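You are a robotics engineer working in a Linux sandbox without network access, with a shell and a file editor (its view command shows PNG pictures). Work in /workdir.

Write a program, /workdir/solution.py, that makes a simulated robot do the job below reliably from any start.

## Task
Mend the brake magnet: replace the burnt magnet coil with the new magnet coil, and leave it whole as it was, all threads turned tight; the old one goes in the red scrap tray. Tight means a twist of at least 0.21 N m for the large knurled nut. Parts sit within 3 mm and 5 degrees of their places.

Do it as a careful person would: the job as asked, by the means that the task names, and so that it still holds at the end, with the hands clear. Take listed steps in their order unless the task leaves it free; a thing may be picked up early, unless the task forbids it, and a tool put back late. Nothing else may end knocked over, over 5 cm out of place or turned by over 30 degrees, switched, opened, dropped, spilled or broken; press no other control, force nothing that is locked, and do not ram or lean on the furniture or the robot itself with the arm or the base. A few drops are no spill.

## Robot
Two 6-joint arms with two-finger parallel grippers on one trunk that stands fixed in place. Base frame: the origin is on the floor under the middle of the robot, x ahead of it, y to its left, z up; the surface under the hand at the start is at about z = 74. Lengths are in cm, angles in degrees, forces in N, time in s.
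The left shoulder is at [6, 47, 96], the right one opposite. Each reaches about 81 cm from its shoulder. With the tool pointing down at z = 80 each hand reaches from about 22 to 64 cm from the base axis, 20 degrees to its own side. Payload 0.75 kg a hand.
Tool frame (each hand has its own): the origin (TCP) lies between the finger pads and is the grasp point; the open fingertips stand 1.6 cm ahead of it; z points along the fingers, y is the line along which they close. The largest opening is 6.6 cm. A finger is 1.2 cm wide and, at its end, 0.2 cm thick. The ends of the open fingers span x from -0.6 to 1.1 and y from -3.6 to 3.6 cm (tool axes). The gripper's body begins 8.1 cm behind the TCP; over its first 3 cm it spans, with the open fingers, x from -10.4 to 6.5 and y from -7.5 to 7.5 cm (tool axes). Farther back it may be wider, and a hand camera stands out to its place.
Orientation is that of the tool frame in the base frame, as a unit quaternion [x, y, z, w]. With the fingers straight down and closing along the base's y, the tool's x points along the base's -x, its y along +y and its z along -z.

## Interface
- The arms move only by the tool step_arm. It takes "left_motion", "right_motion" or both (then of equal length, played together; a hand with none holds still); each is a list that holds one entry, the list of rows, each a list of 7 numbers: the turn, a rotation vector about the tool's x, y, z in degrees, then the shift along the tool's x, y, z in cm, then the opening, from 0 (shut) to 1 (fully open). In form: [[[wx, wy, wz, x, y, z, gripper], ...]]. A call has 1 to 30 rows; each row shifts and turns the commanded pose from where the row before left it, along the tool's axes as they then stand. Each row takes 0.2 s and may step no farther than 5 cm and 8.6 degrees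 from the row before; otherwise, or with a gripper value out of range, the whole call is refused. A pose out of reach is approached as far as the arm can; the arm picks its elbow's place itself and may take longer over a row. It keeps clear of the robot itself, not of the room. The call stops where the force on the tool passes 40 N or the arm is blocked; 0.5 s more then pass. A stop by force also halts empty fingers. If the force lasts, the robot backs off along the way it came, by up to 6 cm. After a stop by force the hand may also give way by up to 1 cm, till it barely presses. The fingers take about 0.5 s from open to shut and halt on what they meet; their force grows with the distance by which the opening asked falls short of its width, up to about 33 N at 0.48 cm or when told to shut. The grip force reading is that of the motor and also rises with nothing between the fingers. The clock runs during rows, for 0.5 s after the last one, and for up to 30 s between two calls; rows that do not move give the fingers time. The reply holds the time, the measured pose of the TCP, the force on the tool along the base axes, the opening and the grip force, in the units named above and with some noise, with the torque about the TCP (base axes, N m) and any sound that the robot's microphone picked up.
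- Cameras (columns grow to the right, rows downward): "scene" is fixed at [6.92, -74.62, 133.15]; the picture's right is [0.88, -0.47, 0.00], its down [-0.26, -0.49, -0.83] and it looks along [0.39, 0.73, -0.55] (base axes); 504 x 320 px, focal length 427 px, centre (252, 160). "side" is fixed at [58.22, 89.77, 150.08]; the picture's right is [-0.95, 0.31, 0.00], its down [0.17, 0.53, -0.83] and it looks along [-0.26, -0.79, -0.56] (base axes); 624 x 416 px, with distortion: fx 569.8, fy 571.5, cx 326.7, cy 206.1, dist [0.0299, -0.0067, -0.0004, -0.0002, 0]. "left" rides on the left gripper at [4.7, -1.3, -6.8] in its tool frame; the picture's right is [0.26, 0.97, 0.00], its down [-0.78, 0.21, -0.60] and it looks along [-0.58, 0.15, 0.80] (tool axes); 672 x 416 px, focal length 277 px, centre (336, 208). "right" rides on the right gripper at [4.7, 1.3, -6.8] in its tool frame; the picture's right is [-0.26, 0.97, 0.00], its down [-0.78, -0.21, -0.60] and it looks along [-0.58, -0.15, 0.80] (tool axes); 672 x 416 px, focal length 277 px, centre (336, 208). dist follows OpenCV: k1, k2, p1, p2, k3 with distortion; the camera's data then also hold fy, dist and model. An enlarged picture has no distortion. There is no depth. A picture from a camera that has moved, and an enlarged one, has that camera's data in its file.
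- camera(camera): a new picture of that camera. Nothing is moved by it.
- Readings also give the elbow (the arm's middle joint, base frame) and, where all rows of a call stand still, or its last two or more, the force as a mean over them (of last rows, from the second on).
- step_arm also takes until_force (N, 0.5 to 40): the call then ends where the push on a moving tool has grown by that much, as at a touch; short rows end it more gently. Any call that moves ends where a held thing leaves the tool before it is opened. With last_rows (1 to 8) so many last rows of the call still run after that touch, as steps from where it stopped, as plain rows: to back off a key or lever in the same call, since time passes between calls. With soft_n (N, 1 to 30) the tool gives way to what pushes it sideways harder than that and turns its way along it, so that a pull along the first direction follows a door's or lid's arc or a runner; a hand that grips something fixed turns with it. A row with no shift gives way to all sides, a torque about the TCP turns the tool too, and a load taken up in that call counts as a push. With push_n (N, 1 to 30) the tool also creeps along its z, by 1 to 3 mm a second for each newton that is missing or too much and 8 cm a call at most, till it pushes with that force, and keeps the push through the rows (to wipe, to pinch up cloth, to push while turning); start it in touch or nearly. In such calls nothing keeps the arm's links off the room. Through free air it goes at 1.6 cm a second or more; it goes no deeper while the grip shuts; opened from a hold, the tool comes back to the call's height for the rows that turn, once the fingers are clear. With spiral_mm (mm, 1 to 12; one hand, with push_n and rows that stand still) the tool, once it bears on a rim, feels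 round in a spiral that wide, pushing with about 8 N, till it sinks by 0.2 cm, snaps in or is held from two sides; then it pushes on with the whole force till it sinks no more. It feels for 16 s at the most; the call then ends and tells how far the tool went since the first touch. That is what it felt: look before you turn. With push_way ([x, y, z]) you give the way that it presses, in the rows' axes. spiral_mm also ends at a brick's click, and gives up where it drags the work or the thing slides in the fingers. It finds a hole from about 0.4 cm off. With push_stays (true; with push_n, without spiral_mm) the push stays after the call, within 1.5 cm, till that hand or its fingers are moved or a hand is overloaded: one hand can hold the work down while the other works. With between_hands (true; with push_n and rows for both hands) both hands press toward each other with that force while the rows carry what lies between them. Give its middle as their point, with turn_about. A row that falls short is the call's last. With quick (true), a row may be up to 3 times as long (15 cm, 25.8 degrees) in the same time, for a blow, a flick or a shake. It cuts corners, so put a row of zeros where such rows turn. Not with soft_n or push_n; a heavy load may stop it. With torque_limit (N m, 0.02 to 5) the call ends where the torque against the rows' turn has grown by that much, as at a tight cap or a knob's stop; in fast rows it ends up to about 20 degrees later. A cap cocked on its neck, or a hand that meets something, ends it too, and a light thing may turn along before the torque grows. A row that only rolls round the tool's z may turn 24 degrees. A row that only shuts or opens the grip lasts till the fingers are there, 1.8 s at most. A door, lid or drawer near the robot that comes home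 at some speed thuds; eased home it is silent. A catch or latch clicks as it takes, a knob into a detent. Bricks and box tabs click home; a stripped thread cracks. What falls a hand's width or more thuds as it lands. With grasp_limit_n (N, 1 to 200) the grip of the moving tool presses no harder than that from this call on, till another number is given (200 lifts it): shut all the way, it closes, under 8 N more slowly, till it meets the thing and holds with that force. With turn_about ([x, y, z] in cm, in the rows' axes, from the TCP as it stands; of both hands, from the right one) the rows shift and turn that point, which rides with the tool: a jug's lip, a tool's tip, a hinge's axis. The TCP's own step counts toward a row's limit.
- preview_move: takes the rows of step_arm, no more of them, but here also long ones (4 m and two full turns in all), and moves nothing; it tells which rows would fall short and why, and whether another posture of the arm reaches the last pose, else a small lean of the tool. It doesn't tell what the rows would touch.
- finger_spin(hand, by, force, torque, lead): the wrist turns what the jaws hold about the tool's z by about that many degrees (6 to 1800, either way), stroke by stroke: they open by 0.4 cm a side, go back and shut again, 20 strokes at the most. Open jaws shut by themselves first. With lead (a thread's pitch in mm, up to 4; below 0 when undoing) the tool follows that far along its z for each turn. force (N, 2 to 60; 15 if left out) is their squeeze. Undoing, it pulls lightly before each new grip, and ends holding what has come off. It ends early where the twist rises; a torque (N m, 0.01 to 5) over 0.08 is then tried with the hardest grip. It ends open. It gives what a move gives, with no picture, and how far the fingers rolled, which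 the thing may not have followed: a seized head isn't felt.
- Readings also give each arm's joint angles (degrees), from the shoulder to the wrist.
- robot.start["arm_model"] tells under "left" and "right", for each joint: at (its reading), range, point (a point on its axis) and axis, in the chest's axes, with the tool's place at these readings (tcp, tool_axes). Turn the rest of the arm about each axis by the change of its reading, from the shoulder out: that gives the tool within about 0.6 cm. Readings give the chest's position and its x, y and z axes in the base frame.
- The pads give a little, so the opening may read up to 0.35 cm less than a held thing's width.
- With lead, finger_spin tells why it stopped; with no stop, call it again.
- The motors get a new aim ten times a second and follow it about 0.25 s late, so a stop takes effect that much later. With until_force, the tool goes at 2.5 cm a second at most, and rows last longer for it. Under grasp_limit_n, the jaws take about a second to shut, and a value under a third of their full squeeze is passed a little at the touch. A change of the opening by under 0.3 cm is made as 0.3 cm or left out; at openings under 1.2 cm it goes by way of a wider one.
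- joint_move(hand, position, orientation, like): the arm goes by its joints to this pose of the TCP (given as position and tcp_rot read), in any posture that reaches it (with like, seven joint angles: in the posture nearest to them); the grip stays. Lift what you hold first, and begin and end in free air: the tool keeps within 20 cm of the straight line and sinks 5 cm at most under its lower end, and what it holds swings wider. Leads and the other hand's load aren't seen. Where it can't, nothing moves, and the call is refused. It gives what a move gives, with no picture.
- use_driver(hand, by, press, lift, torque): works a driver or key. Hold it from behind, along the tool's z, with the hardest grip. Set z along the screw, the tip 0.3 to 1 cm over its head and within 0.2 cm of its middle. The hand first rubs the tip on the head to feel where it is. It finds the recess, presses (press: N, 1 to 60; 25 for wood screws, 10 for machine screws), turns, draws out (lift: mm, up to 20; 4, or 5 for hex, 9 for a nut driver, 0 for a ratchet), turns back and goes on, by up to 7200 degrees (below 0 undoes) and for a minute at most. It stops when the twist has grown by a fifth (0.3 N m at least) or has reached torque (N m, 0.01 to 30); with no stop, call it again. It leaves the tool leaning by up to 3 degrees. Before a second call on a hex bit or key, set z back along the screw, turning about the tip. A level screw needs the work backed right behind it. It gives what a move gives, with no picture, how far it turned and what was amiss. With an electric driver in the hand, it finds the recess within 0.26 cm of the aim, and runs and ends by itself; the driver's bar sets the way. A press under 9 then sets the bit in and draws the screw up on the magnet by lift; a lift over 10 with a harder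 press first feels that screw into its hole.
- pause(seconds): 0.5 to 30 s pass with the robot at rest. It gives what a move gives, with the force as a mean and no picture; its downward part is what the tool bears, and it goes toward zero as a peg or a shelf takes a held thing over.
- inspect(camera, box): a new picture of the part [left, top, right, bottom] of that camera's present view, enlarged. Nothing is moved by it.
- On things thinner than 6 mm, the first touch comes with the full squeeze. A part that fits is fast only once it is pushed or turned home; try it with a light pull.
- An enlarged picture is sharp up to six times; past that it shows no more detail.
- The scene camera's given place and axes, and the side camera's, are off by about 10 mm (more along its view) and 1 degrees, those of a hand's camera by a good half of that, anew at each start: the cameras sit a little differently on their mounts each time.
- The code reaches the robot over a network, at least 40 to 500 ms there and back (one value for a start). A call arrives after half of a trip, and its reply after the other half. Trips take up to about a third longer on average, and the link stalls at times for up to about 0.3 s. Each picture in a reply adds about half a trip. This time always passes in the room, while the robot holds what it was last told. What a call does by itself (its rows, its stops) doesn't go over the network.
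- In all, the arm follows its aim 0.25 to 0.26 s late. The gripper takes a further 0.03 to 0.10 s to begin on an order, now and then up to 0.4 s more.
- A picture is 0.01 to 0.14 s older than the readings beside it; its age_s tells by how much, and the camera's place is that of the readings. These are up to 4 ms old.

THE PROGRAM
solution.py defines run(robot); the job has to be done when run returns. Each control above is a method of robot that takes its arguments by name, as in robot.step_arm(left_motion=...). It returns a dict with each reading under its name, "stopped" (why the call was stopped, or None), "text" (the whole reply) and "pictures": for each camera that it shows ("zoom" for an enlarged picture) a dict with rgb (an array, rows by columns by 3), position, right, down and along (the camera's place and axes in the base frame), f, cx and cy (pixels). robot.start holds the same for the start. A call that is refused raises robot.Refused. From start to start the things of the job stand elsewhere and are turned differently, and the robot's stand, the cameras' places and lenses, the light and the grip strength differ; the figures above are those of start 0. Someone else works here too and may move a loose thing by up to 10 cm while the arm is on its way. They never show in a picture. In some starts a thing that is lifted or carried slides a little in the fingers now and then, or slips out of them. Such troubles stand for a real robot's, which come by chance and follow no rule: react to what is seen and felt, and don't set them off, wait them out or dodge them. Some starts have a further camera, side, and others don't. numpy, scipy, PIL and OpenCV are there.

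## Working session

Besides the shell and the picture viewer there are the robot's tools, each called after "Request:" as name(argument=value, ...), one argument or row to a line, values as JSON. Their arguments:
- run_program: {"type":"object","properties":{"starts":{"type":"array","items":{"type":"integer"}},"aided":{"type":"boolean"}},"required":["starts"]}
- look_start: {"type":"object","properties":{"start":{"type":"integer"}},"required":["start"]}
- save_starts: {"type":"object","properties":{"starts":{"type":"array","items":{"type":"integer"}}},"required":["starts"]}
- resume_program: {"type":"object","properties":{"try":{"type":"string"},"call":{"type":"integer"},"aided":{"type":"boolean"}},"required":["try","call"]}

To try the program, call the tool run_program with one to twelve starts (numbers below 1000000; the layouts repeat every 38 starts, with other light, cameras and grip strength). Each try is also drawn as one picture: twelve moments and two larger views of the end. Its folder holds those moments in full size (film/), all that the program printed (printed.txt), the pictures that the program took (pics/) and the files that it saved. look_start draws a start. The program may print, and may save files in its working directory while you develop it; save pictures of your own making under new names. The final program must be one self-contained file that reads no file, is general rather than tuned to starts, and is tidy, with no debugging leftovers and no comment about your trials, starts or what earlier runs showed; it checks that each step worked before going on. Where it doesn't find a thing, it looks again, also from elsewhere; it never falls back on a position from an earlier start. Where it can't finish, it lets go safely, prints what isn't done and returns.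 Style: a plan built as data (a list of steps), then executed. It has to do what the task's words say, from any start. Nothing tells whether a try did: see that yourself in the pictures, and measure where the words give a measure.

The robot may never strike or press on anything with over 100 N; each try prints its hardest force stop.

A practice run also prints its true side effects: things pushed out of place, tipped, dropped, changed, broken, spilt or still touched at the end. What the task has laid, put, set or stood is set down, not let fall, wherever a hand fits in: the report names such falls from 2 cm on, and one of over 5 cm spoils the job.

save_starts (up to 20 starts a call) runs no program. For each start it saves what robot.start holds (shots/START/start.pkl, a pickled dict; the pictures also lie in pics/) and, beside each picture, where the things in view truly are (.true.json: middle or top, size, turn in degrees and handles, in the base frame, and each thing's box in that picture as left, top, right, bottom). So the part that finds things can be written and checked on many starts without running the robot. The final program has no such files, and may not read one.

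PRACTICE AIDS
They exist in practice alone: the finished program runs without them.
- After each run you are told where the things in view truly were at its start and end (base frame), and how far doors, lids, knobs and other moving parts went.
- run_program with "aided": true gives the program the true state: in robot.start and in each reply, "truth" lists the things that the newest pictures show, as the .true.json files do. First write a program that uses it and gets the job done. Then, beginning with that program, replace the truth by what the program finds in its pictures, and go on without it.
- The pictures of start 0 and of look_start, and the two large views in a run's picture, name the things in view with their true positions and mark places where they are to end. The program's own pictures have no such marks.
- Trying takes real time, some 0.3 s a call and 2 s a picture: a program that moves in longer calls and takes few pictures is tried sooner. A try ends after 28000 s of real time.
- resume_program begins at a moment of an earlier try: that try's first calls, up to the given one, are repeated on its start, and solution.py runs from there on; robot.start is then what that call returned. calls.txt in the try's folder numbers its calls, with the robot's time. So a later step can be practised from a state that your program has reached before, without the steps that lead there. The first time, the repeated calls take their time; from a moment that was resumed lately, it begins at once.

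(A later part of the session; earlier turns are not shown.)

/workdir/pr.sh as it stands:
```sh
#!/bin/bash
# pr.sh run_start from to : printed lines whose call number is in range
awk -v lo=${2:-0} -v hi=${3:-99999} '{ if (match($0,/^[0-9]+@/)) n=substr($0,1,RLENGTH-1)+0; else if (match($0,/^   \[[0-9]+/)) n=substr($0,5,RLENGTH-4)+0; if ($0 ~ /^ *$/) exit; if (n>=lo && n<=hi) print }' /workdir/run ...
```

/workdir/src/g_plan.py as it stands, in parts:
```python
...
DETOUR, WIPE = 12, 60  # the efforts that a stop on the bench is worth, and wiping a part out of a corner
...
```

Request:
run_program(
  starts=[57,60,61,58],
  aided=true,
)

```text
start 57: the program ran to its end; ended at 669 s after 248 calls; force stops 0; side effects: none; picture: runs/037_start57/film.png
truly, at the start (base frame, cm): brake magnet frame middle [36.1, 10.8, 78.7], turned -123.0 degrees; new magnet coil middle [28.7, -15.7, 76.5], turned 68.0 degrees; yoke plate middle [37.4, 10.0, 81.8], turned -123.0 degrees; large knurled nut middle [36.1, 10.8, 83.4], turned -123.0 degrees; burnt magnet coil middle [36.1, 10.8, 78.7], turned -123.0 degrees; scrap top [34.5, 32.0, 74.4], turned -90.0 degrees; red scrap tray middle [34.5, 32.0, 75.5], turned -90.0 degrees; leaflet middle [57.6, 8.4, 87.3], turned -91.0 degrees; tied wire hank middle [57.6, 49.0, 74.6], turned -110.0 degrees
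truly, at the end (base frame, cm): brake magnet frame middle [36.1, 10.8, 78.7], turned -123.0 degrees; new magnet coil middle [28.7, -15.7, 76.5], turned 68.0 degrees; yoke plate middle [37.4, 10.0, 81.8], turned -123.0 degrees; large knurled nut middle [27.5, 13.2, 75.5], turned 56.0 degrees; burnt magnet coil middle [36.1, 10.8, 78.7], turned -123.0 degrees; scrap top [34.5, 32.0, 74.4], turned -90.0 degrees; red scrap tray middle [34.5, 32.0, 75.5], turned -90.0 degrees; leaflet middle [57.8, 11.6, 87.3], turned -90.0 degrees; magnet wire reel middle [58.5, -41.0, 79.8], turned 0.0 degrees
                                                                                                                                                                                                                                                                                                                                                                                                                                                                                                                                                                                                                                                                                                                                                                                                                                                                                                                                                                                                                                                                                                                                                                                                                                                                                                                                                                                                                                                                                                                                                                                                                                                                                                                                                                                                                                                                      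                                                                                                                                                                                                                                                                                                                                                                                                                
Trying again: the knurled nut is not where it was
Trying again: the knurled nut is not where it was
Trying again: the knurled nut is not where it was
Trying again: the knurled nut is not where it was
Trying again: the knurled nut is not where it was
RESULT k? the knurled nut did not get to its place

start 60: the program ran to its end; ended at 1761 s after 554 calls; force stops 1, the hardest at 40 N; side effects: bm nut was dropped, not set down; bm yoke was dropped, not set down; picture: runs/037_start60/film.png
truly, at the start (base frame, cm): brake magnet frame middle [39.4, 8.2, 78.7], turned -97.0 degrees; new magnet coil middle [43.2, -6.1, 76.5], turned -53.0 degrees; yoke plate middle [40.9, 8.0, 81.8], turned -97.0 degrees; large knurled nut middle [39.4, 8.2, 83.4], turned -97.0 degrees; burnt magnet coil middle [39.4, 8.2, 78.7], turned -97.0 degrees; scrap top [39.5, 37.0, 74.4], turned -90.0 degrees; red scrap tray middle [39.5, 37.0, 75.5], turned -90.0 degrees; leaflet middle [60.3, 21.4, 87.3], turned -94.0 degrees
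truly, at the end (base frame, cm): brake magnet frame middle [39.4, 8.2, 78.7], turned -97.0 degrees; new magnet coil middle [42.8, -8.3, 76.5], turned -75.0 degrees; yoke plate middle [50.7, 14.7, 75.8], turned 177.0 degrees; large knurled nut middle [43.3, 21.6, 75.0], turned -113.0 degrees; burnt magnet coil middle [39.4, 8.2, 78.7], turned -96.0 degrees; scrap top [39.5, 37.0, 74.4], turned -90.0 degrees; red scrap tray middle [39.5, 37.0, 75.5], turned -90.0 degrees; magnet wire reel middle [63.5, -36.0, 79.8], turned 0.0 degrees; leaflet middle [61.0, 21.4, 87.3], turned -93.0 degrees
                                                                                                                                                                                                                                                                                                                                                                                                                                                                                                                                                                                                                                                                                                                                                                                                                                                                                                                                                                                                                                                                                                                                                                                                                                                                                                                                                                                                                                                                                                                                                                                                                                                                                                                                                                                                                                                                         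                                                                                                                                                                                                                                                                                                                                                                                              
Trying again: DROPPED yoke plate at [ 36.74  44.04]
   [402 step_arm t=1114.9]  ['heard: thud']
Trying again: DROPPED yoke plate at [ 35.13   3.02]
   [445 step_arm t=1207.9]  ['heard: thud']
Trying again: DROPPED yoke plate at [ 45.04   9.3 ]
RESULT k60 y64 y113 y92 y46 y43 y? the yoke plate is nowhere to be seen

start 61: the program ran to its end; ended at 1140 s after 502 calls; force stops 7, the hardest at 46 N; side effects: bm nut was dropped, not set down; bm yoke was dropped, not set down; picture: runs/037_start61/film.png
truly, at the start (base frame, cm): brake magnet frame middle [38.0, -4.7, 78.7], turned -137.0 degrees; new magnet coil middle [46.8, -17.9, 76.5], turned -106.0 degrees; yoke plate middle [39.0, -5.9, 81.8], turned -137.0 degrees; large knurled nut middle [38.0, -4.7, 83.4], turned -137.0 degrees; burnt magnet coil middle [38.0, -4.7, 78.7], turned -137.0 degrees; scrap top [44.5, 32.0, 74.4], turned -90.0 degrees; red scrap tray middle [44.5, 32.0, 75.5], turned -90.0 degrees; leaflet middle [65.4, -1.8, 87.3], turned -82.0 degrees
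truly, at the end (base frame, cm): brake magnet frame middle [38.0, -4.7, 78.7], turned -137.0 degrees; new magnet coil middle [46.8, -17.9, 76.5], turned -106.0 degrees; yoke plate middle [33.9, -24.9, 74.5], turned -134.0 degrees; large knurled nut middle [33.2, 15.0, 75.0], turned 11.0 degrees; burnt magnet coil middle [38.0, -4.7, 78.7], turned -137.0 degrees; scrap top [44.7, 32.1, 74.4], turned -90.0 degrees; magnet wire reel middle [68.5, -41.0, 79.8], turned 0.0 degrees; red scrap tray middle [44.7, 32.1, 75.5], turned -90.0 degrees; leaflet middle [65.4, -1.8, 87.3], turned -82.0 degrees
3 y36 y41 y35 y39 y37
                                                                                                                                                                                                                                                                                                                                                                                                                                                                                                                                                                                                                                                                                                                                                                                                                                                                                                                                                                                                                                                                                                                                                                                                                                                                                                                                                                                                                                                                                                                                                                                                                                                                                                                                                                                                                                             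                                                                                                                                                                                                                                                                                                                                                                                                                                           
   [404 step_arm t=967.5]  ['heard: thud']
Trying again: DROPPED yoke plate at [ 41.04  26.73]
   [437 step_arm t=1026.4]  ['heard: thud']
Trying again: DROPPED yoke plate at [ 34.16 -11.68]
Trying again: DROPPED yoke plate at [40.59 -4.69]
RESULT k74 y223 y36 y41 y35 y39 y37

start 58: the program ran to its end; ended at 918 s after 390 calls; force stops 0; side effects: bm yoke was dropped, not set down; bm nut was dropped, not set down; picture: runs/037_start58/film.png
truly, at the start (base frame, cm): brake magnet frame middle [44.2, -10.5, 78.7], turned -64.0 degrees; new magnet coil middle [42.0, -24.4, 76.5], turned -99.0 degrees; yoke plate middle [45.6, -9.8, 81.8], turned -64.0 degrees; large knurled nut middle [44.2, -10.5, 83.4], turned -64.0 degrees; burnt magnet coil middle [44.2, -10.5, 78.7], turned -64.0 degrees; scrap top [44.5, 17.0, 74.4], turned -90.0 degrees; red scrap tray middle [44.5, 17.0, 75.5], turned -90.0 degrees; leaflet middle [65.9, -6.2, 87.3], turned -89.0 degrees
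truly, at the end (base frame, cm): brake magnet frame middle [44.2, -10.5, 78.7], turned -64.0 degrees; new magnet coil middle [42.0, -24.4, 76.5], turned -99.0 degrees; yoke plate middle [34.3, -37.2, 74.5], turned 166.0 degrees; large knurled nut middle [49.2, -36.3, 75.0], turned -48.0 degrees; burnt magnet coil middle [44.2, -10.4, 78.7], turned -65.0 degrees; scrap top [44.5, 17.0, 74.4], turned -90.0 degrees; magnet wire reel middle [68.5, -56.0, 79.8], turned 0.0 degrees; red scrap tray middle [44.5, 17.0, 75.5], turned -90.0 degrees; leaflet middle [65.9, -6.2, 87.3], turned -89.0 degrees
y41 y69 y38 y72 y40 y55
                                                                                                                                                                                                                                                                                                                                                                                                                                                                                                                                                                                                                                                                                                                                                                                                                                                                                                                                                                                                                                                                                                                                                                                                                                                                                                                                                                                                                                                                                                                                                                                                                                                                                                                                                                                                                                           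                                                                                                                                                                                                                                                                                                                                                                                                                                             
Trying again: DROPPED yoke plate at [ 42.55  21.39]
   [306 step_arm t=726.6]  ['heard: thud']
Trying again: DROPPED yoke plate at [41.51 -7.15]
   [347 step_arm t=815.5]  ['heard: thud']
Trying again: DROPPED yoke plate at [ 39.67 -13.36]
RESULT k59 y41 y69 y38 y72 y40 y55
```

```bash
cd /workdir; ./pr.sh 037_start57 45 130 185 | head -60
```

```text
46@140 comes_off False z 85.31
51@152 comes_off True z 86.28
Trying again: DROPPED knurled nut at [ 33.22  11.65]
60@168 confirm magnet frame l True m0.88/0.88/503 [ 37.07  10.67  74.  ] y-32.9 t0 T[36.1, 10.8, 78.7] -123.0 0
63@173 spot knurled nut l True m0.60/0.60/137 [ 27.99  13.21  75.57] y146.4 t90 STRAY False T[27.5, 13.2, 75.5] 56.0 90
63@173 next_leg ===== knurled nut > bench left pinch 1 lean 90 turn 180 efforts 7.1 41.1 tilt 90 [ 37.  50.]
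65@185 confirm knurled nut l False m0.83/0.00/121 [ 27.99  13.21  75.57] y146.4 t90 STRAY False T[27.5, 13.2, 75.5] 56.0 90
68@190 spot knurled nut l False m0.51/0.51/133 at [ 28.   13.   75.3] T[27.5, 13.2, 75.5] 56.0 90
69@190 spot knurled nut l False m0.00/0.00/0 at [ 37.07  10.67  83.71] T[27.5, 13.2, 75.5] 56.0 90
72@203 spot knurled nut l False m0.33/0.33/121 at [ 28.5  13.   75.3] T[27.5, 13.2, 75.5] 56.0 90
73@203 spot knurled nut l False m0.00/0.00/0 at [ 37.07  10.67  83.71] T[27.5, 13.2, 75.5] 56.0 90
74@203 spot knurled nut l False m0.00/0.00/0 at [ 60.5 -12.5  75.3] T[27.5, 13.2, 75.5] 56.0 90
75@203 spot knurled nut l False m0.00/0.00/0 at [ 31.5 -15.5  75.3] T[27.5, 13.2, 75.5] 56.0 90
78@225 spot knurled nut l True m0.85/0.85/123 [ 27.99  13.2   75.57] y146.7 t90 STRAY False T[27.5, 13.2, 75.5] 56.0 90
78@225 next_leg ===== knurled nut > bench left pinch 1 lean 90 turn 180 efforts 7.1 41.1 tilt 90 [ 37.  50.]
80@237 confirm knurled nut l True m0.88/0.88/122 [ 28.18  13.13  75.57] y147.0 t90 STRAY False T[27.5, 13.2, 75.5] 56.0 90
82@239 confirm knurled nut l False m0.66/0.00/128 [ 28.18  13.13  75.57] y147.0 t90 STRAY False T[27.5, 13.2, 75.5] 56.0 90
Trying again: the knurled nut is not where it was
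86@246 confirm magnet frame l True m0.87/0.87/509 [ 37.07  10.73  74.  ] y-33.1 t0 T[36.1, 10.8, 78.7] -123.0 0
89@250 spot knurled nut l True m0.59/0.59/133 [ 28.15  13.02  75.57] y147.1 t90 STRAY False T[27.5, 13.2, 75.5] 56.0 90
89@250 next_leg ===== knurled nut > bench left pinch 1 lean 90 turn 180 efforts 6.2 41.1 tilt 90 [ 37.  50.]
91@263 confirm knurled nut l True m0.88/0.88/122 [ 28.24  13.11  75.57] y146.9 t90 STRAY False T[27.5, 13.2, 75.5] 56.0 90
93@265 confirm knurled nut l False m0.65/0.00/127 [ 28.24  13.11  75.57] y146.9 t90 STRAY False T[27.5, 13.2, 75.5] 56.0 90
Trying again: the knurled nut is not where it was
97@271 confirm magnet frame l True m0.88/0.88/508 [ 37.11  10.65  74.  ] y-33.0 t0 T[36.1, 10.8, 78.7] -123.0 0
100@274 spot knurled nut l False m0.33/0.33/121 at [ 28.5  12.5  75.3] T[27.5, 13.2, 75.5] 56.0 90
101@274 spot knurled nut l False m0.00/0.00/0 at [ 37.11  10.65  83.71] T[27.5, 13.2, 75.5] 56.0 90
102@274 spot knurled nut l False m0.34/0.34/164 at [ 61.  -12.5  75.3] T[27.5, 13.2, 75.5] 56.0 90
103@274 spot knurled nut l True m0.66/0.66/85 [ 29.92 -12.72  77.83] y-82.2 t141 STRAY True T[27.5, 13.2, 75.5] 56.0 90
103@274 next_leg ===== knurled nut > bench right pinch 1 lean -113 turn 15 efforts 6.6 43.9 tilt 102 [ 43. -21.]
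106@304 confirm knurled nut r False m0.19/0.00/131 [ 29.92 -12.72  77.83] y-82.2 t141 STRAY True T[27.5, 13.2, 75.5] 56.0 90
109@307 spot knurled nut r False m0.00/0.00/0 at [ 37.11  10.65  83.71] T[27.5, 13.2, 75.5] 56.0 90
112@318 spot knurled nut r False m0.00/0.00/0 at [ 29.5 -14.   75.3] T[27.5, 13.2, 75.5] 56.0 90
113@318 spot knurled nut r False m0.00/0.00/0 at [ 37.11  10.65  83.71] T[27.5, 13.2, 75.5] 56.0 90
116@331 spot knurled nut r False m0.00/0.00/0 at [ 70.5  25.   75.3] T[27.5, 13.2, 75.5] 56.0 90
117@331 spot knurled nut r False m0.00/0.00/10 at [ 37.11  10.65  83.71] T[27.5, 13.2, 75.5] 56.0 90
118@331 spot knurled nut r False m0.00/0.00/0 at [ 75.5  42.   75.3] T[27.5, 13.2, 75.5] 56.0 90
119@331 spot knurled nut r False m0.38/0.38/139 at [ 66.5  41.   75.3] T[27.5, 13.2, 75.5] 56.0 90
122@346 spot knurled nut r False m0.00/0.00/4 at [ 29.14 -16.68  75.3 ] T[27.5, 13.2, 75.5] 56.0 90
123@346 spot knurled nut r False m0.00/0.00/0 at [ 37.11  10.65  83.71] T[27.5, 13.2, 75.5] 56.0 90
126@359 spot knurled nut r False m0.00/0.00/0 at [55.53 -3.92 75.3 ] T[27.5, 13.2, 75.5] 56.0 90
127@359 spot knurled nut r False m0.00/0.00/0 at [ 37.11  10.65  83.71] T[27.5, 13.2, 75.5] 56.0 90
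130@369 spot knurled nut r True m0.87/0.87/163 [ 27.82  13.78  75.57] y148.7 t90 STRAY False T[27.5, 13.2, 75.5] 56.0 90
130@369 next_leg ===== knurled nut > bench left pinch 1 lean 90 turn 180 efforts 8.0 41.1 tilt 90 [ 37.  50.]
```

```bash
cd /workdir; cat > dr.sh <<'E'
#!/bin/bash
# compact story of a drop test
./pr.sh $1 ${2:-0} ${3:-9999} 220 | grep -E "DROPPED|spot .* True|=====|WIPE|Trying|RESULT|lower" | sed -E 's/ +/ /g; s/Trying again: /!! /; s/stopped in row [0-9]+ //; s/\(the readings.*//; s/knurled //; s/yoke //; s/next_leg =====/=/' | cut -c1-${4:-140}
E
chmod +x dr.sh; ./dr.sh 037_start60
```

```text
13@25 spot magnet frame r True m0.78/0.78/919 [ 40.34 8.06 74. ] y-9.2 t0 T[39.4, 8.2, 78.7] -97.0 0
13@25 spot magnet frame r True m0.77/0.77/919 [ 40.14 8.17 74. ] y-8.6 t0 T[39.4, 8.2, 78.7] -97.0 0
13@25 spot magnet frame r True m0.87/0.87/873 [ 39.93 8.17 74. ] y-7.1 t0 T[39.4, 8.2, 78.7] -97.0 0
13@25 spot magnet frame l True m0.84/0.84/821 [ 38.24 7.75 74. ] y-6.2 t0 T[39.4, 8.2, 78.7] -97.0 0
13@25 spot magnet frame l True m0.74/0.74/917 [ 38.42 7.53 74. ] y-6.1 t0 T[39.4, 8.2, 78.7] -97.0 0
16@51 spot magnet frame l True m0.76/0.76/709 [ 38.12 7.59 74. ] y-5.4 t0 T[39.4, 8.2, 78.7] -97.0 0
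16@51 spot scrap tray l True m0.91/0.91/646 [ 36.66 36.53 75.5 ] y-178.2 t0 T[39.5, 37.0, 75.5] -90.0 0
16@51 spot new coil r True m0.67/0.67/258 [43.16 -5.82 76.51] y0.0 t0 T[43.2, -6.1, 76.5] -53.0 0
16@51 = nut > bench left pinch 0 lean -0 turn -45 efforts 0.0 1.9 tilt 0 [ 41. 22.]
!! DROPPED nut at [ 42.96 15.77]
60@184 spot nut l True m0.93/0.93/108 [ 42.53 16.19 75.27] y-0.5 t0 T[44.1, 16.1, 75.0] -53.0 0
60@184 = nut > bench left pinch 0 lean -0 turn -90 efforts 6.9 1.9 tilt 0 [ 42. 21.5]
73@225 lower True to -0.03 rel [ 3.08 13.55 0.05] tilt 0.6 yaw -146.0
76@230 = plate > bench left pinch 0 lean -0 turn 0 efforts 0.8 0.3 tilt 0 [ 30.5 21.5]
!! DROPPED plate at [ 38.32 11.21]
94@268 spot plate l True m0.95/0.95/219 [ 35.16 16.23 75.71] y-4.9 t35 STRAY True T[36.7, 16.8, 75.6] 83.0 145
94@268 wipe WIPE plate left from [ 35. 14.52 77.25] to [ 33.19 21.29 75.11] z axis [ 0. -0. -1.]
106@305 spot plate l True m0.95/0.95/244 [ 35.88 17.31 74.52] y-7.0 t0 T[36.8, 17.5, 74.5] 81.0 180
106@305 wipe WIPE plate left from [ 36. 17.29 75.03] to [ 32.5 23.35 75.03] z axis [ 0. -0. -1.]
118@342 spot plate l True m0.73/0.73/235 [ 35.01 18.49 74.52] y-7.7 t0 T[36.2, 18.5, 74.5] 80.0 180
118@342 = plate > bench left pinch 0 lean -0 turn 0 efforts 7.8 0.3 tilt 0 [ 30.5 21.5]
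137@400 lower True to 0.00 rel [-7.63 12.24 0.03] tilt 0.4 yaw 154.2
140@403 = plate > bench left pinch 0 lean -0 turn 0 efforts 0.3 0.3 tilt 0 [ 30.5 21.5]
!! DROPPED plate at [ 37.14 5.04]
165@445 spot plate l True m0.82/0.82/230 [ 36. 2.3 77.04] y160.8 t0 STRAY True T[37.3, 3.1, 76.7] 69.0 0
165@445 = plate > bench right pinch 1 lean -45 turn 0 efforts 18.5 12.6 tilt 12 [ 36. -18.]
!! (right hand): the force on the tool passed its limit at 40 N 
180@515 spot plate r True m0.96/0.96/218 [ 37.38 3.58 76.65] y160.7 t0 STRAY True T[37.3, 3.2, 76.7] 69.0 0
180@515 wipe WIPE plate left from [ 37.26 3.62 77.16] to [32.31 -1.33 77.13] z axis [ 0. -0. -1.]
195@558 spot plate l True m0.96/0.96/244 [ 34.78 0.73 75.92] y174.6 t43 STRAY True T[35.9, 0.7, 75.7] 83.0 42
195@558 wipe WIPE plate right from [ 34.99 2.3 77.63] to [33.18 -4.46 75.15] z axis [ 0. 0. -1.]
210@606 spot plate r True m0.91/0.91/235 [35.73 -0.2 74.24] y177.0 t4 STRAY True T[35.7, -0.8, 74.5] 85.0 0
210@606 wipe WIPE plate right from [36.01 -0.64 74.79] to [32.51 -6.7 74.38] z axis [ 0. 0. -1.]
222@644 spot plate r True m0.94/0.94/244 [35.22 -0.68 74.52] y177.5 t0 T[35.4, -1.2, 74.5] 86.0 0
222@644 wipe WIPE plate right from [35.09 -0.67 75.03] to [31.59 -6.73 75.03] z axis [ 0. 0. -1.]
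234@677 spot plate r True m0.89/0.89/239 [34.76 -1.6 74.52] y178.2 t0 T[34.8, -2.1, 74.5] 86.0 0
234@677 = plate > bench left pinch 0 lean -0 turn 0 efforts 7.6 0.3 tilt 0 [ 30.5 21.5]
250@720 lower True to 0.00 rel [-8.6 11.43 0.14] tilt 0.1 yaw 155.2
253@723 = plate > bench left pinch 0 lean -0 turn 0 efforts 0.3 0.3 tilt 0 [ 30.5 21.5]
!! DROPPED plate at [ 42.91 7.56]
271@759 spot plate l True m0.87/0.87/240 [ 46.65 3.08 74.95] y-92.4 t2 STRAY True T[47.5, 3.6, 74.5] -4.0 180
271@759 wipe WIPE plate right from [ 46.65 2.98 75.46] to [48.46 -3.78 75.31] z axis [ 0. 0.41 -0.91]
286@809 spot plate r True m0.93/0.93/197 [ 47.38 3.83 74.52] y-92.6 t0 T[47.5, 2.9, 74.5] -4.0 180
286@809 wipe WIPE plate left from [ 47.37 3.7 75.03] to [47.37 -3.3 75.03] z axis [ 0.2 -0.05 -0.98]
299@852 spot plate l True m0.85/0.85/171 [ 47.19 2. 74.52] y-92.0 t0 T[48.1, 2.0, 74.5] -3.0 180
299@852 wipe WIPE plate right from [ 47.18 1.88 75.03] to [50.68 -4.19 75.03] z axis [ 0. 0.41 -0.91]
313@893 spot plate r True m0.96/0.96/209 [ 48.15 2.33 74.52] y-91.4 t0 T[48.3, 1.4, 74.5] -3.0 180
313@893 wipe WIPE plate right from [ 48.15 2.21 75.03] to [49.96 -4.56 75.03] z axis [ 0.41 -0. -0.91]
326@930 spot plate r True m0.86/0.86/193 [ 48.01 1.71 74.52] y-90.1 t0 T[48.3, 0.8, 74.5] -1.0 180
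326@930 = plate > bench right pinch 1 lean 15 turn 0 efforts 47.2 2.6 tilt 0 [ 36. -18.]
342@972 lower True to 0.00 rel [ -1.62 -26.66 0.03] tilt 0.5 yaw 34.7
345@976 = plate > bench right pinch 0 lean -0 turn 0 efforts 0.2 0.0 tilt 0 [ 36. -18.]
!! DROPPED plate at [ 36.74 44.04]
368@1042 spot plate r True m0.97/0.97/210 [ 24.7 32.03 74.52] y121.0 t0 T[25.3, 31.5, 74.5] 30.0 0
368@1042 = plate > bench left pinch 0 lean 30 turn 0 efforts 40.4 7.3 tilt 12 [ 30.5 21.5]
386@1084 lower True to 1.10 rel [-7.58 13.15 0.91] tilt 11.7 yaw -175.5
391@1090 spot plate l True m0.74/0.74/234 [ 30.61 21.43 74.52] y179.3 t0 T[31.0, 21.7, 74.5] 88.0 0
391@1090 = plate > bench left pinch 0 lean -0 turn 0 efforts 0.7 0.3 tilt 0 [ 30.5 21.5]
!! DROPPED plate at [ 35.13 3.02]
411@1129 spot plate l True m0.96/0.96/212 [ 34.93 2.88 76.66] y142.8 t0 STRAY True T[35.9, 3.2, 76.7] 52.0 0
411@1129 = plate > bench left pinch 1 lean -23 turn 0 efforts 55.6 5.8 tilt 0 [ 31. 21.]
431@1176 lower True to 0.00 rel [-9.95 11.97 0.21] tilt 0.3 yaw 36.0
434@1180 = plate > bench left pinch 0 lean -0 turn 0 efforts 1.3 0.0 tilt 0 [ 31. 21.]
!! DROPPED plate at [ 45.04 9.3 ]
RESULT k60 y64 y113 y92 y46 y43 y? the plate is nowhere to be seen
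```

```bash
cd /workdir; wc -l src/*.py; cat src/a_base.py src/b_parts.py
```

```text
   93 src/a_base.py
  180 src/b_parts.py
  164 src/c_vision.py
  303 src/d_arm.py
  223 src/e_view.py
  213 src/f_scene.py
  131 src/g_plan.py
  298 src/h_work.py
   95 src/y_dev.py
 1700 total
"""Mend the brake magnet: nut off, yoke plate off, coils swapped, plate and nut back on.

The arm's readings are a few degrees off, so every grasp and every fit is steered by the hand
camera: edge models of the parts are fitted to its pictures, which also calibrates the arm.
Lengths are in cm and angles in radians unless a name or a call says degrees.
"""
from contextlib import suppress
from dataclasses import dataclass, replace
from itertools import accumulate, combinations, compress, cycle, islice, product

import cv2
import numpy as np
from numpy.linalg import inv, norm
from scipy import ndimage
from scipy.optimize import lsq_linear
from scipy.spatial.transform import Rotation

DEG = np.pi / 180
BENCH_Z = 74.0
FULL_OPENING = 6.6
TIP = 1.6  # the fingertips stand this far ahead of the TCP


class Trouble(Exception):
    """A step could not be done, or its check failed; it is worth another try."""


class Missing(Exception):
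    """A thing could not be found from anywhere."""


# ---------------------------------------------------------------- geometry

def pose(position=(0, 0, 0), turn=(0, 0, 0)):
    """A 4 x 4 pose from a position and a rotation vector or matrix."""
    m = np.eye(4)
    turn = np.array(turn, float)
    m[:3, :3] = turn if turn.ndim == 2 else cv2.Rodrigues(turn)[0]
    m[:3, 3] = position
    return m


def upright(x, y, z, yaw=0.0):
    return pose((x, y, z), (0, 0, yaw))


def spun(m, angle):
    return m @ pose(turn=(0, 0, angle))


def lifted(m, height):
    return pose((0, 0, height)) @ m


def axes_pose(position, columns):
    u, _, v = np.linalg.svd(np.array(columns, float).T)
    return pose(position, u @ v)


def moved(m, points):
    return np.asarray(points, float) @ m[:3, :3].T + m[:3, 3]


def turn_of(m):
    return Rotation.from_matrix(m[:3, :3]).as_rotvec()


def yaw_of(m):
    return np.arctan2(m[1, 0], m[0, 0])


def tilt_of(m):
    return np.arccos(np.clip(m[2, 2], -1, 1))


def wrap(angle):
    return (angle + np.pi) % (2 * np.pi) - np.pi


def heading(angle):
    return np.array([np.cos(angle), np.sin(angle)])


def tool_pose(position, yaw, lean=0.0):
    """Fingers down, closing across the heading yaw, and leaning out along it."""
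    return upright(*position, yaw) @ pose(turn=(0, np.pi - lean, 0))


def half_leaning(tool):
    """The tool turned about halfway toward pointing straight down."""
    return pose(tool[:3, 3], pose(turn=np.cross(tool[:3, 2], (0, 0, -0.55)))[:3, :3] @ tool[:3, :3])


# ---------------------------------------------------------------- shapes of the parts

class Box:
    def __init__(self, x, y, z):
        self.low, self.high = np.array([x, y, z], float).T
        pairs = combinations(product(x, y, z), 2)
        self.edges = [line(a, b) for a, b in pairs if np.count_nonzero(np.subtract(a, b)) == 1]

    def outline(self, eye):
        return self.edges

    def span(self, start, way):
        """Where rays enter and leave the body."""
        a, b = (self.low + 0.02 - start) / way, (self.high - 0.02 - start) / way
        return np.minimum(a, b).max(1), np.maximum(a, b).min(1)


class Cylinder:
    def __init__(self, radius, z):
        self.radius, self.z = radius, z
        self.rims = [circle(radius, height) for height in z]

    def outline(self, eye):
        yield from self.rims
        distance = norm(eye[:2])
        if distance > self.radius:
            for side in (-1, 1):
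                foot = self.radius * heading(np.arctan2(eye[1], eye[0]) + side * np.arccos(self.radius / distance))
                yield line([*foot, self.z[0]], [*foot, self.z[1]])

    def span(self, start, way):
        off = start[:, :2]
        a, b = (way[:, :2] ** 2).sum(1), (off * way[:, :2]).sum(1)
        root = np.sqrt(b * b - a * ((off ** 2).sum(1) - (self.radius - 0.02) ** 2))
        ends = (np.add(self.z, (0.02, -0.02))[:, None] - start[:, 2]) / way[:, 2]
        return np.maximum((-b - root) / a, ends.min(0)), np.minimum((root - b) / a, ends.max(0))


class Marks:
    """Edges that hide nothing, such as the rim of a bore."""

    def __init__(self, *curves):
        self.curves = curves

    def outline(self, eye):
        return self.curves

    def span(self, start, way):
        return np.ones(len(start)), np.zeros(len(start))


def line(a, b, spacing=0.2):
    """Points along an edge, each with the edge's direction."""
    a, way = np.array(a, float), np.subtract(b, a)
    count = max(1, round(norm(way) / spacing))
    points = a + np.outer(np.arange(count) + 0.5, way / count)
    return np.c_[points, np.tile(way / norm(way), (count, 1))]


def circle(radius, z, x=0.0):
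    count = int(20 + 16 * radius)
    c, s = heading(np.arange(count) * 2 * np.pi / count)
    return np.c_[x + radius * c, radius * s, z + 0 * c, -s, c, 0 * c]


def rim(radius, z, x=0.0):
    return Marks(circle(radius, z, x))


def finger_edges(opening):
    """The outlines of both fingertips in the tool frame."""
    edges = (((-0.17, 0.01, 1.45), (-1.19, 0.30, -1.4)), ((0.90, 0.29, 1.38), (1.34, 1.25, -0.8)),
             ((0.0, 0.0, TIP), (0.73, 0.0, TIP)))
    return [Marks(*(line(*(np.add(ends, (0, opening / 2, 0)) * (1, side, 1)), spacing=0.1)
                    for ends in edges for side in (-1, 1)))]


def both_sides(points, opening=0.0):
    return np.array([np.add(points, (0, opening / 2, 0)) * (1, side, 1) for side in (-1, 1)])


# Points round one side of the hand, in the tool frame; those of a finger count y from its pad.
FINGER_IN_VIEW = [(-0.2, -0.08, 1.7), (0.95, -0.08, 1.7), (0.95, 0.3, 1.7), (1.6, 1.6, -1.4),
                  (2.4, 3.2, -3.0), (2.4, 0.4, -3.0), (-2.3, 0.5, -4.4), (0.0, 9.0, -3.0)]
FINGER = [(-0.15, 0.2, TIP), (0.9, 0.2, TIP), (-0.7, 0.9, 0.1), (1.2, 0.9, 0.1), (-1.2, 1.6, -1.4), (1.5, 1.6, -1.4),
          (-2.3, 3.2, -3.5), (2.4, 3.2, -3.0), (-2.3, 0.5, -3.5), (2.4, 0.5, -3.0)]
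PALM = [(5.5, 1.5, -6.3), (6.5, 1.5, -8.1), (3, 7.5, -8.1), (-3.5, 7.5, -8.1), (0, 2, -7), (-7, 2.5, -10),
        (-10.4, 2.5, -8.3), (-12, 2.5, -11), (4, 4, -14), (-4, 4, -14), (4, 4, -21), (-4, 4, -21)]


# ---------------------------------------------------------------- the things of the job

@dataclass(frozen=True)
class Pinch:
    """A way to grip a part: a point of it, the point of the tool that is brought there, and the width."""
    point: tuple
    pad: tuple
    width: float
    by_ends: bool = False

    @property
    def opening(self):
        return min(self.width + 1.7, FULL_OPENING)

    def hold(self, yaw, lean):
        """The part's pose in the tool frame."""
        across = pose(self.point, (np.pi / 2 * self.by_ends, 0, 0))
        return pose(self.pad) @ inv(across @ tool_pose((0, 0, 0), yaw, lean))


@dataclass(frozen=True, eq=False)
class Part:
    """Its origin lies at its underside, on the stud's axis; x points to the dowel pin."""
    name: str
    shapes: list
    middle: tuple
    size: float  # the radius of the patch that it makes from above
    rings: tuple  # (radius, height, colour) of circles on its surface
    round: bool = False
    two_sided: bool = False  # the same either way up
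    rests: tuple = ((0, 0),)  # (tilt, roll) in degrees at which it can lie on a level top
    leans: tuple = ()  # the same for some ways to lean on something
    seat: float = 0.0  # its height on the frame
    weight: float = 0.0  # N
    pinches: tuple = ()  # the first is the one for work at the frame
    play: tuple = (0,)  # degrees by which the hand may be turned from the frame's x when it sits there
    most_lean: float = 24 * DEG  # of the hand that draws it along the stud

    def points(self, at):
        """Points along its edges."""
        return moved(at, np.vstack([edge for shape in self.shapes for edge in shape.outline(np.zeros(3))])[:, :3])

    def resting(self, tilt, roll=0):
        """Its pose on a level top, with its middle over the top's origin; the angles are in degrees."""
        tilted = pose(turn=(roll * DEG, tilt * DEG, 0))
        return pose((*-moved(tilted, self.middle)[:2], -self.points(tilted)[:, 2].min())) @ tilted


# Colours are the mean and the spread of log(R/G), log(B/G) and log(G), counted from those of the bench.
BARE = ((0, 0, 0), (0.11, 0.08, 0.6))
IRON = ((0.12, -0.14, -0.15), (0.08, 0.06, 0.5))
STEEL = ((0.27, -0.25, 0.05), (0.06, 0.055, 0.5))
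BRASS = ((0.46, -1.1, 0.1), (0.2, 0.35, 0.7))
RED = ((1.03, -0.27, -0.3), (0.3, 0.25, 0.7))
WHITE = ((0.23, -0.28, 0.7), (0.18, 0.18, 0.35))
COPPER = ((0.85, -0.75, -0.4), (0.3, 0.3, 0.7))
SCORCHED = ((0.37, -0.32, -0.6), (0.09, 0.09, 0.5))
CHARRED = ((0.31, -0.24, -1.1), (0.085, 0.085, 0.5))

ANY_TURN = tuple(range(0, 360, 15))
STUD_TOP, PITCH, TRAY_FLOOR = 9.5, 0.15, 0.4

FRAME = Part("magnet frame",
             [Box((-5.5, 5.5), (-6.47, 6.47), (0, 2.2)), Box((3.45, 4.85), (-2.25, 2.25), (2.2, 7.35)),
              Cylinder(0.9, (2.2, 7.05)), Cylinder(0.5, (7.38, 9.42))],
             middle=(0, 0, 2.2), size=5.6, rings=((3.2, 2.2, IRON),))
TRAY = Part("scrap tray", [Box((-6.2, 6.2), (-7.2, 7.2), (0, 0.06)), Box((-6.5, 6.5), (-7.5, 7.5), (2.94, 3))],
            middle=(0, 0, 1.5), size=6.8, rings=((4.2, 3, RED),))
NUT = Part("knurled nut",
           [Cylinder(1.07, (0.03, 0.88)), Cylinder(1.57, (0.88, 2.01)), rim(0.53, 0.045), rim(0.53, 2.01)],
           middle=(0, 0, 1.3), size=1.6, rings=((1.25, 2.01, BRASS), (1.57, 1.44, BRASS), (1.3, 0.88, BRASS)),
           round=True, rests=((0, 0), (59, 0), (90, 0), (180, 0)), leans=((30, 0), (120, 0), (150, 0)),
           seat=8.41, weight=0.8, play=ANY_TURN, most_lean=5 * DEG,
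           pinches=(Pinch((0, 0, 2.1), (0, 0, 0), 3.05), Pinch((0, 0, 1.44), (0.3, 0, 0.8), 3.05),
                    Pinch((0, 0, 1.44), (0.5, 0, 1.25), 3.05), Pinch((0, 0, 1.0), (0.3, 0, 1.0), 1.95, by_ends=True)))
PLATE = Part("yoke plate", [Box((-2.2, 5.31), (-2, 2), (0, 1.03)), rim(0.57, 1.03), rim(0.38, 1.03, x=4.11)],
             middle=(1.55, 0, 0.515), size=2.8, rings=((1.5, 1.03, STEEL),), seat=7.38, weight=2.4,
             rests=((0, 0), (0, 90), (0, -90)), leans=tuple(product((-24, 0, 24), (-48, -24, 0, 24, 48))),
             pinches=(Pinch((0.8, 0, 0.28), (0.6, 0, TIP), 3.95), Pinch((2.6, 0, 0.45), (0.4, 0, TIP), 3.95)))
NEW_COIL = Part("new coil", [Cylinder(2.59, (0, 0.3)), Cylinder(2.42, (0.3, 4.72)), Cylinder(2.59, (4.72, 5.02)),
                             rim(1.01, 0), rim(1.01, 5.02)],
                middle=(0, 0, 2.51), size=2.9,
                rings=((2, 5.02, WHITE), (2, 0, WHITE), (2.42, 1.2, COPPER), (2.42, 3.8, COPPER)),
                round=True, two_sided=True, rests=((0, 0), (90, 0)), leans=((30, 0), (60, 0)),
                seat=2.2, weight=5.0, play=(-25, 0, 25, 155, 180, 205), most_lean=35 * DEG,
                pinches=(Pinch((0, 0, 4.3), (0, 0, 0), 5.0), Pinch((0, 0, 2.51), (0.3, 0, 2.0), 4.95, by_ends=True)))
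BURNT_COIL = replace(NEW_COIL, name="burnt coil",
                     rings=((2, 5.02, SCORCHED), (2, 0, SCORCHED), (2.42, 1.2, CHARRED), (2.42, 3.8, CHARRED)))
```

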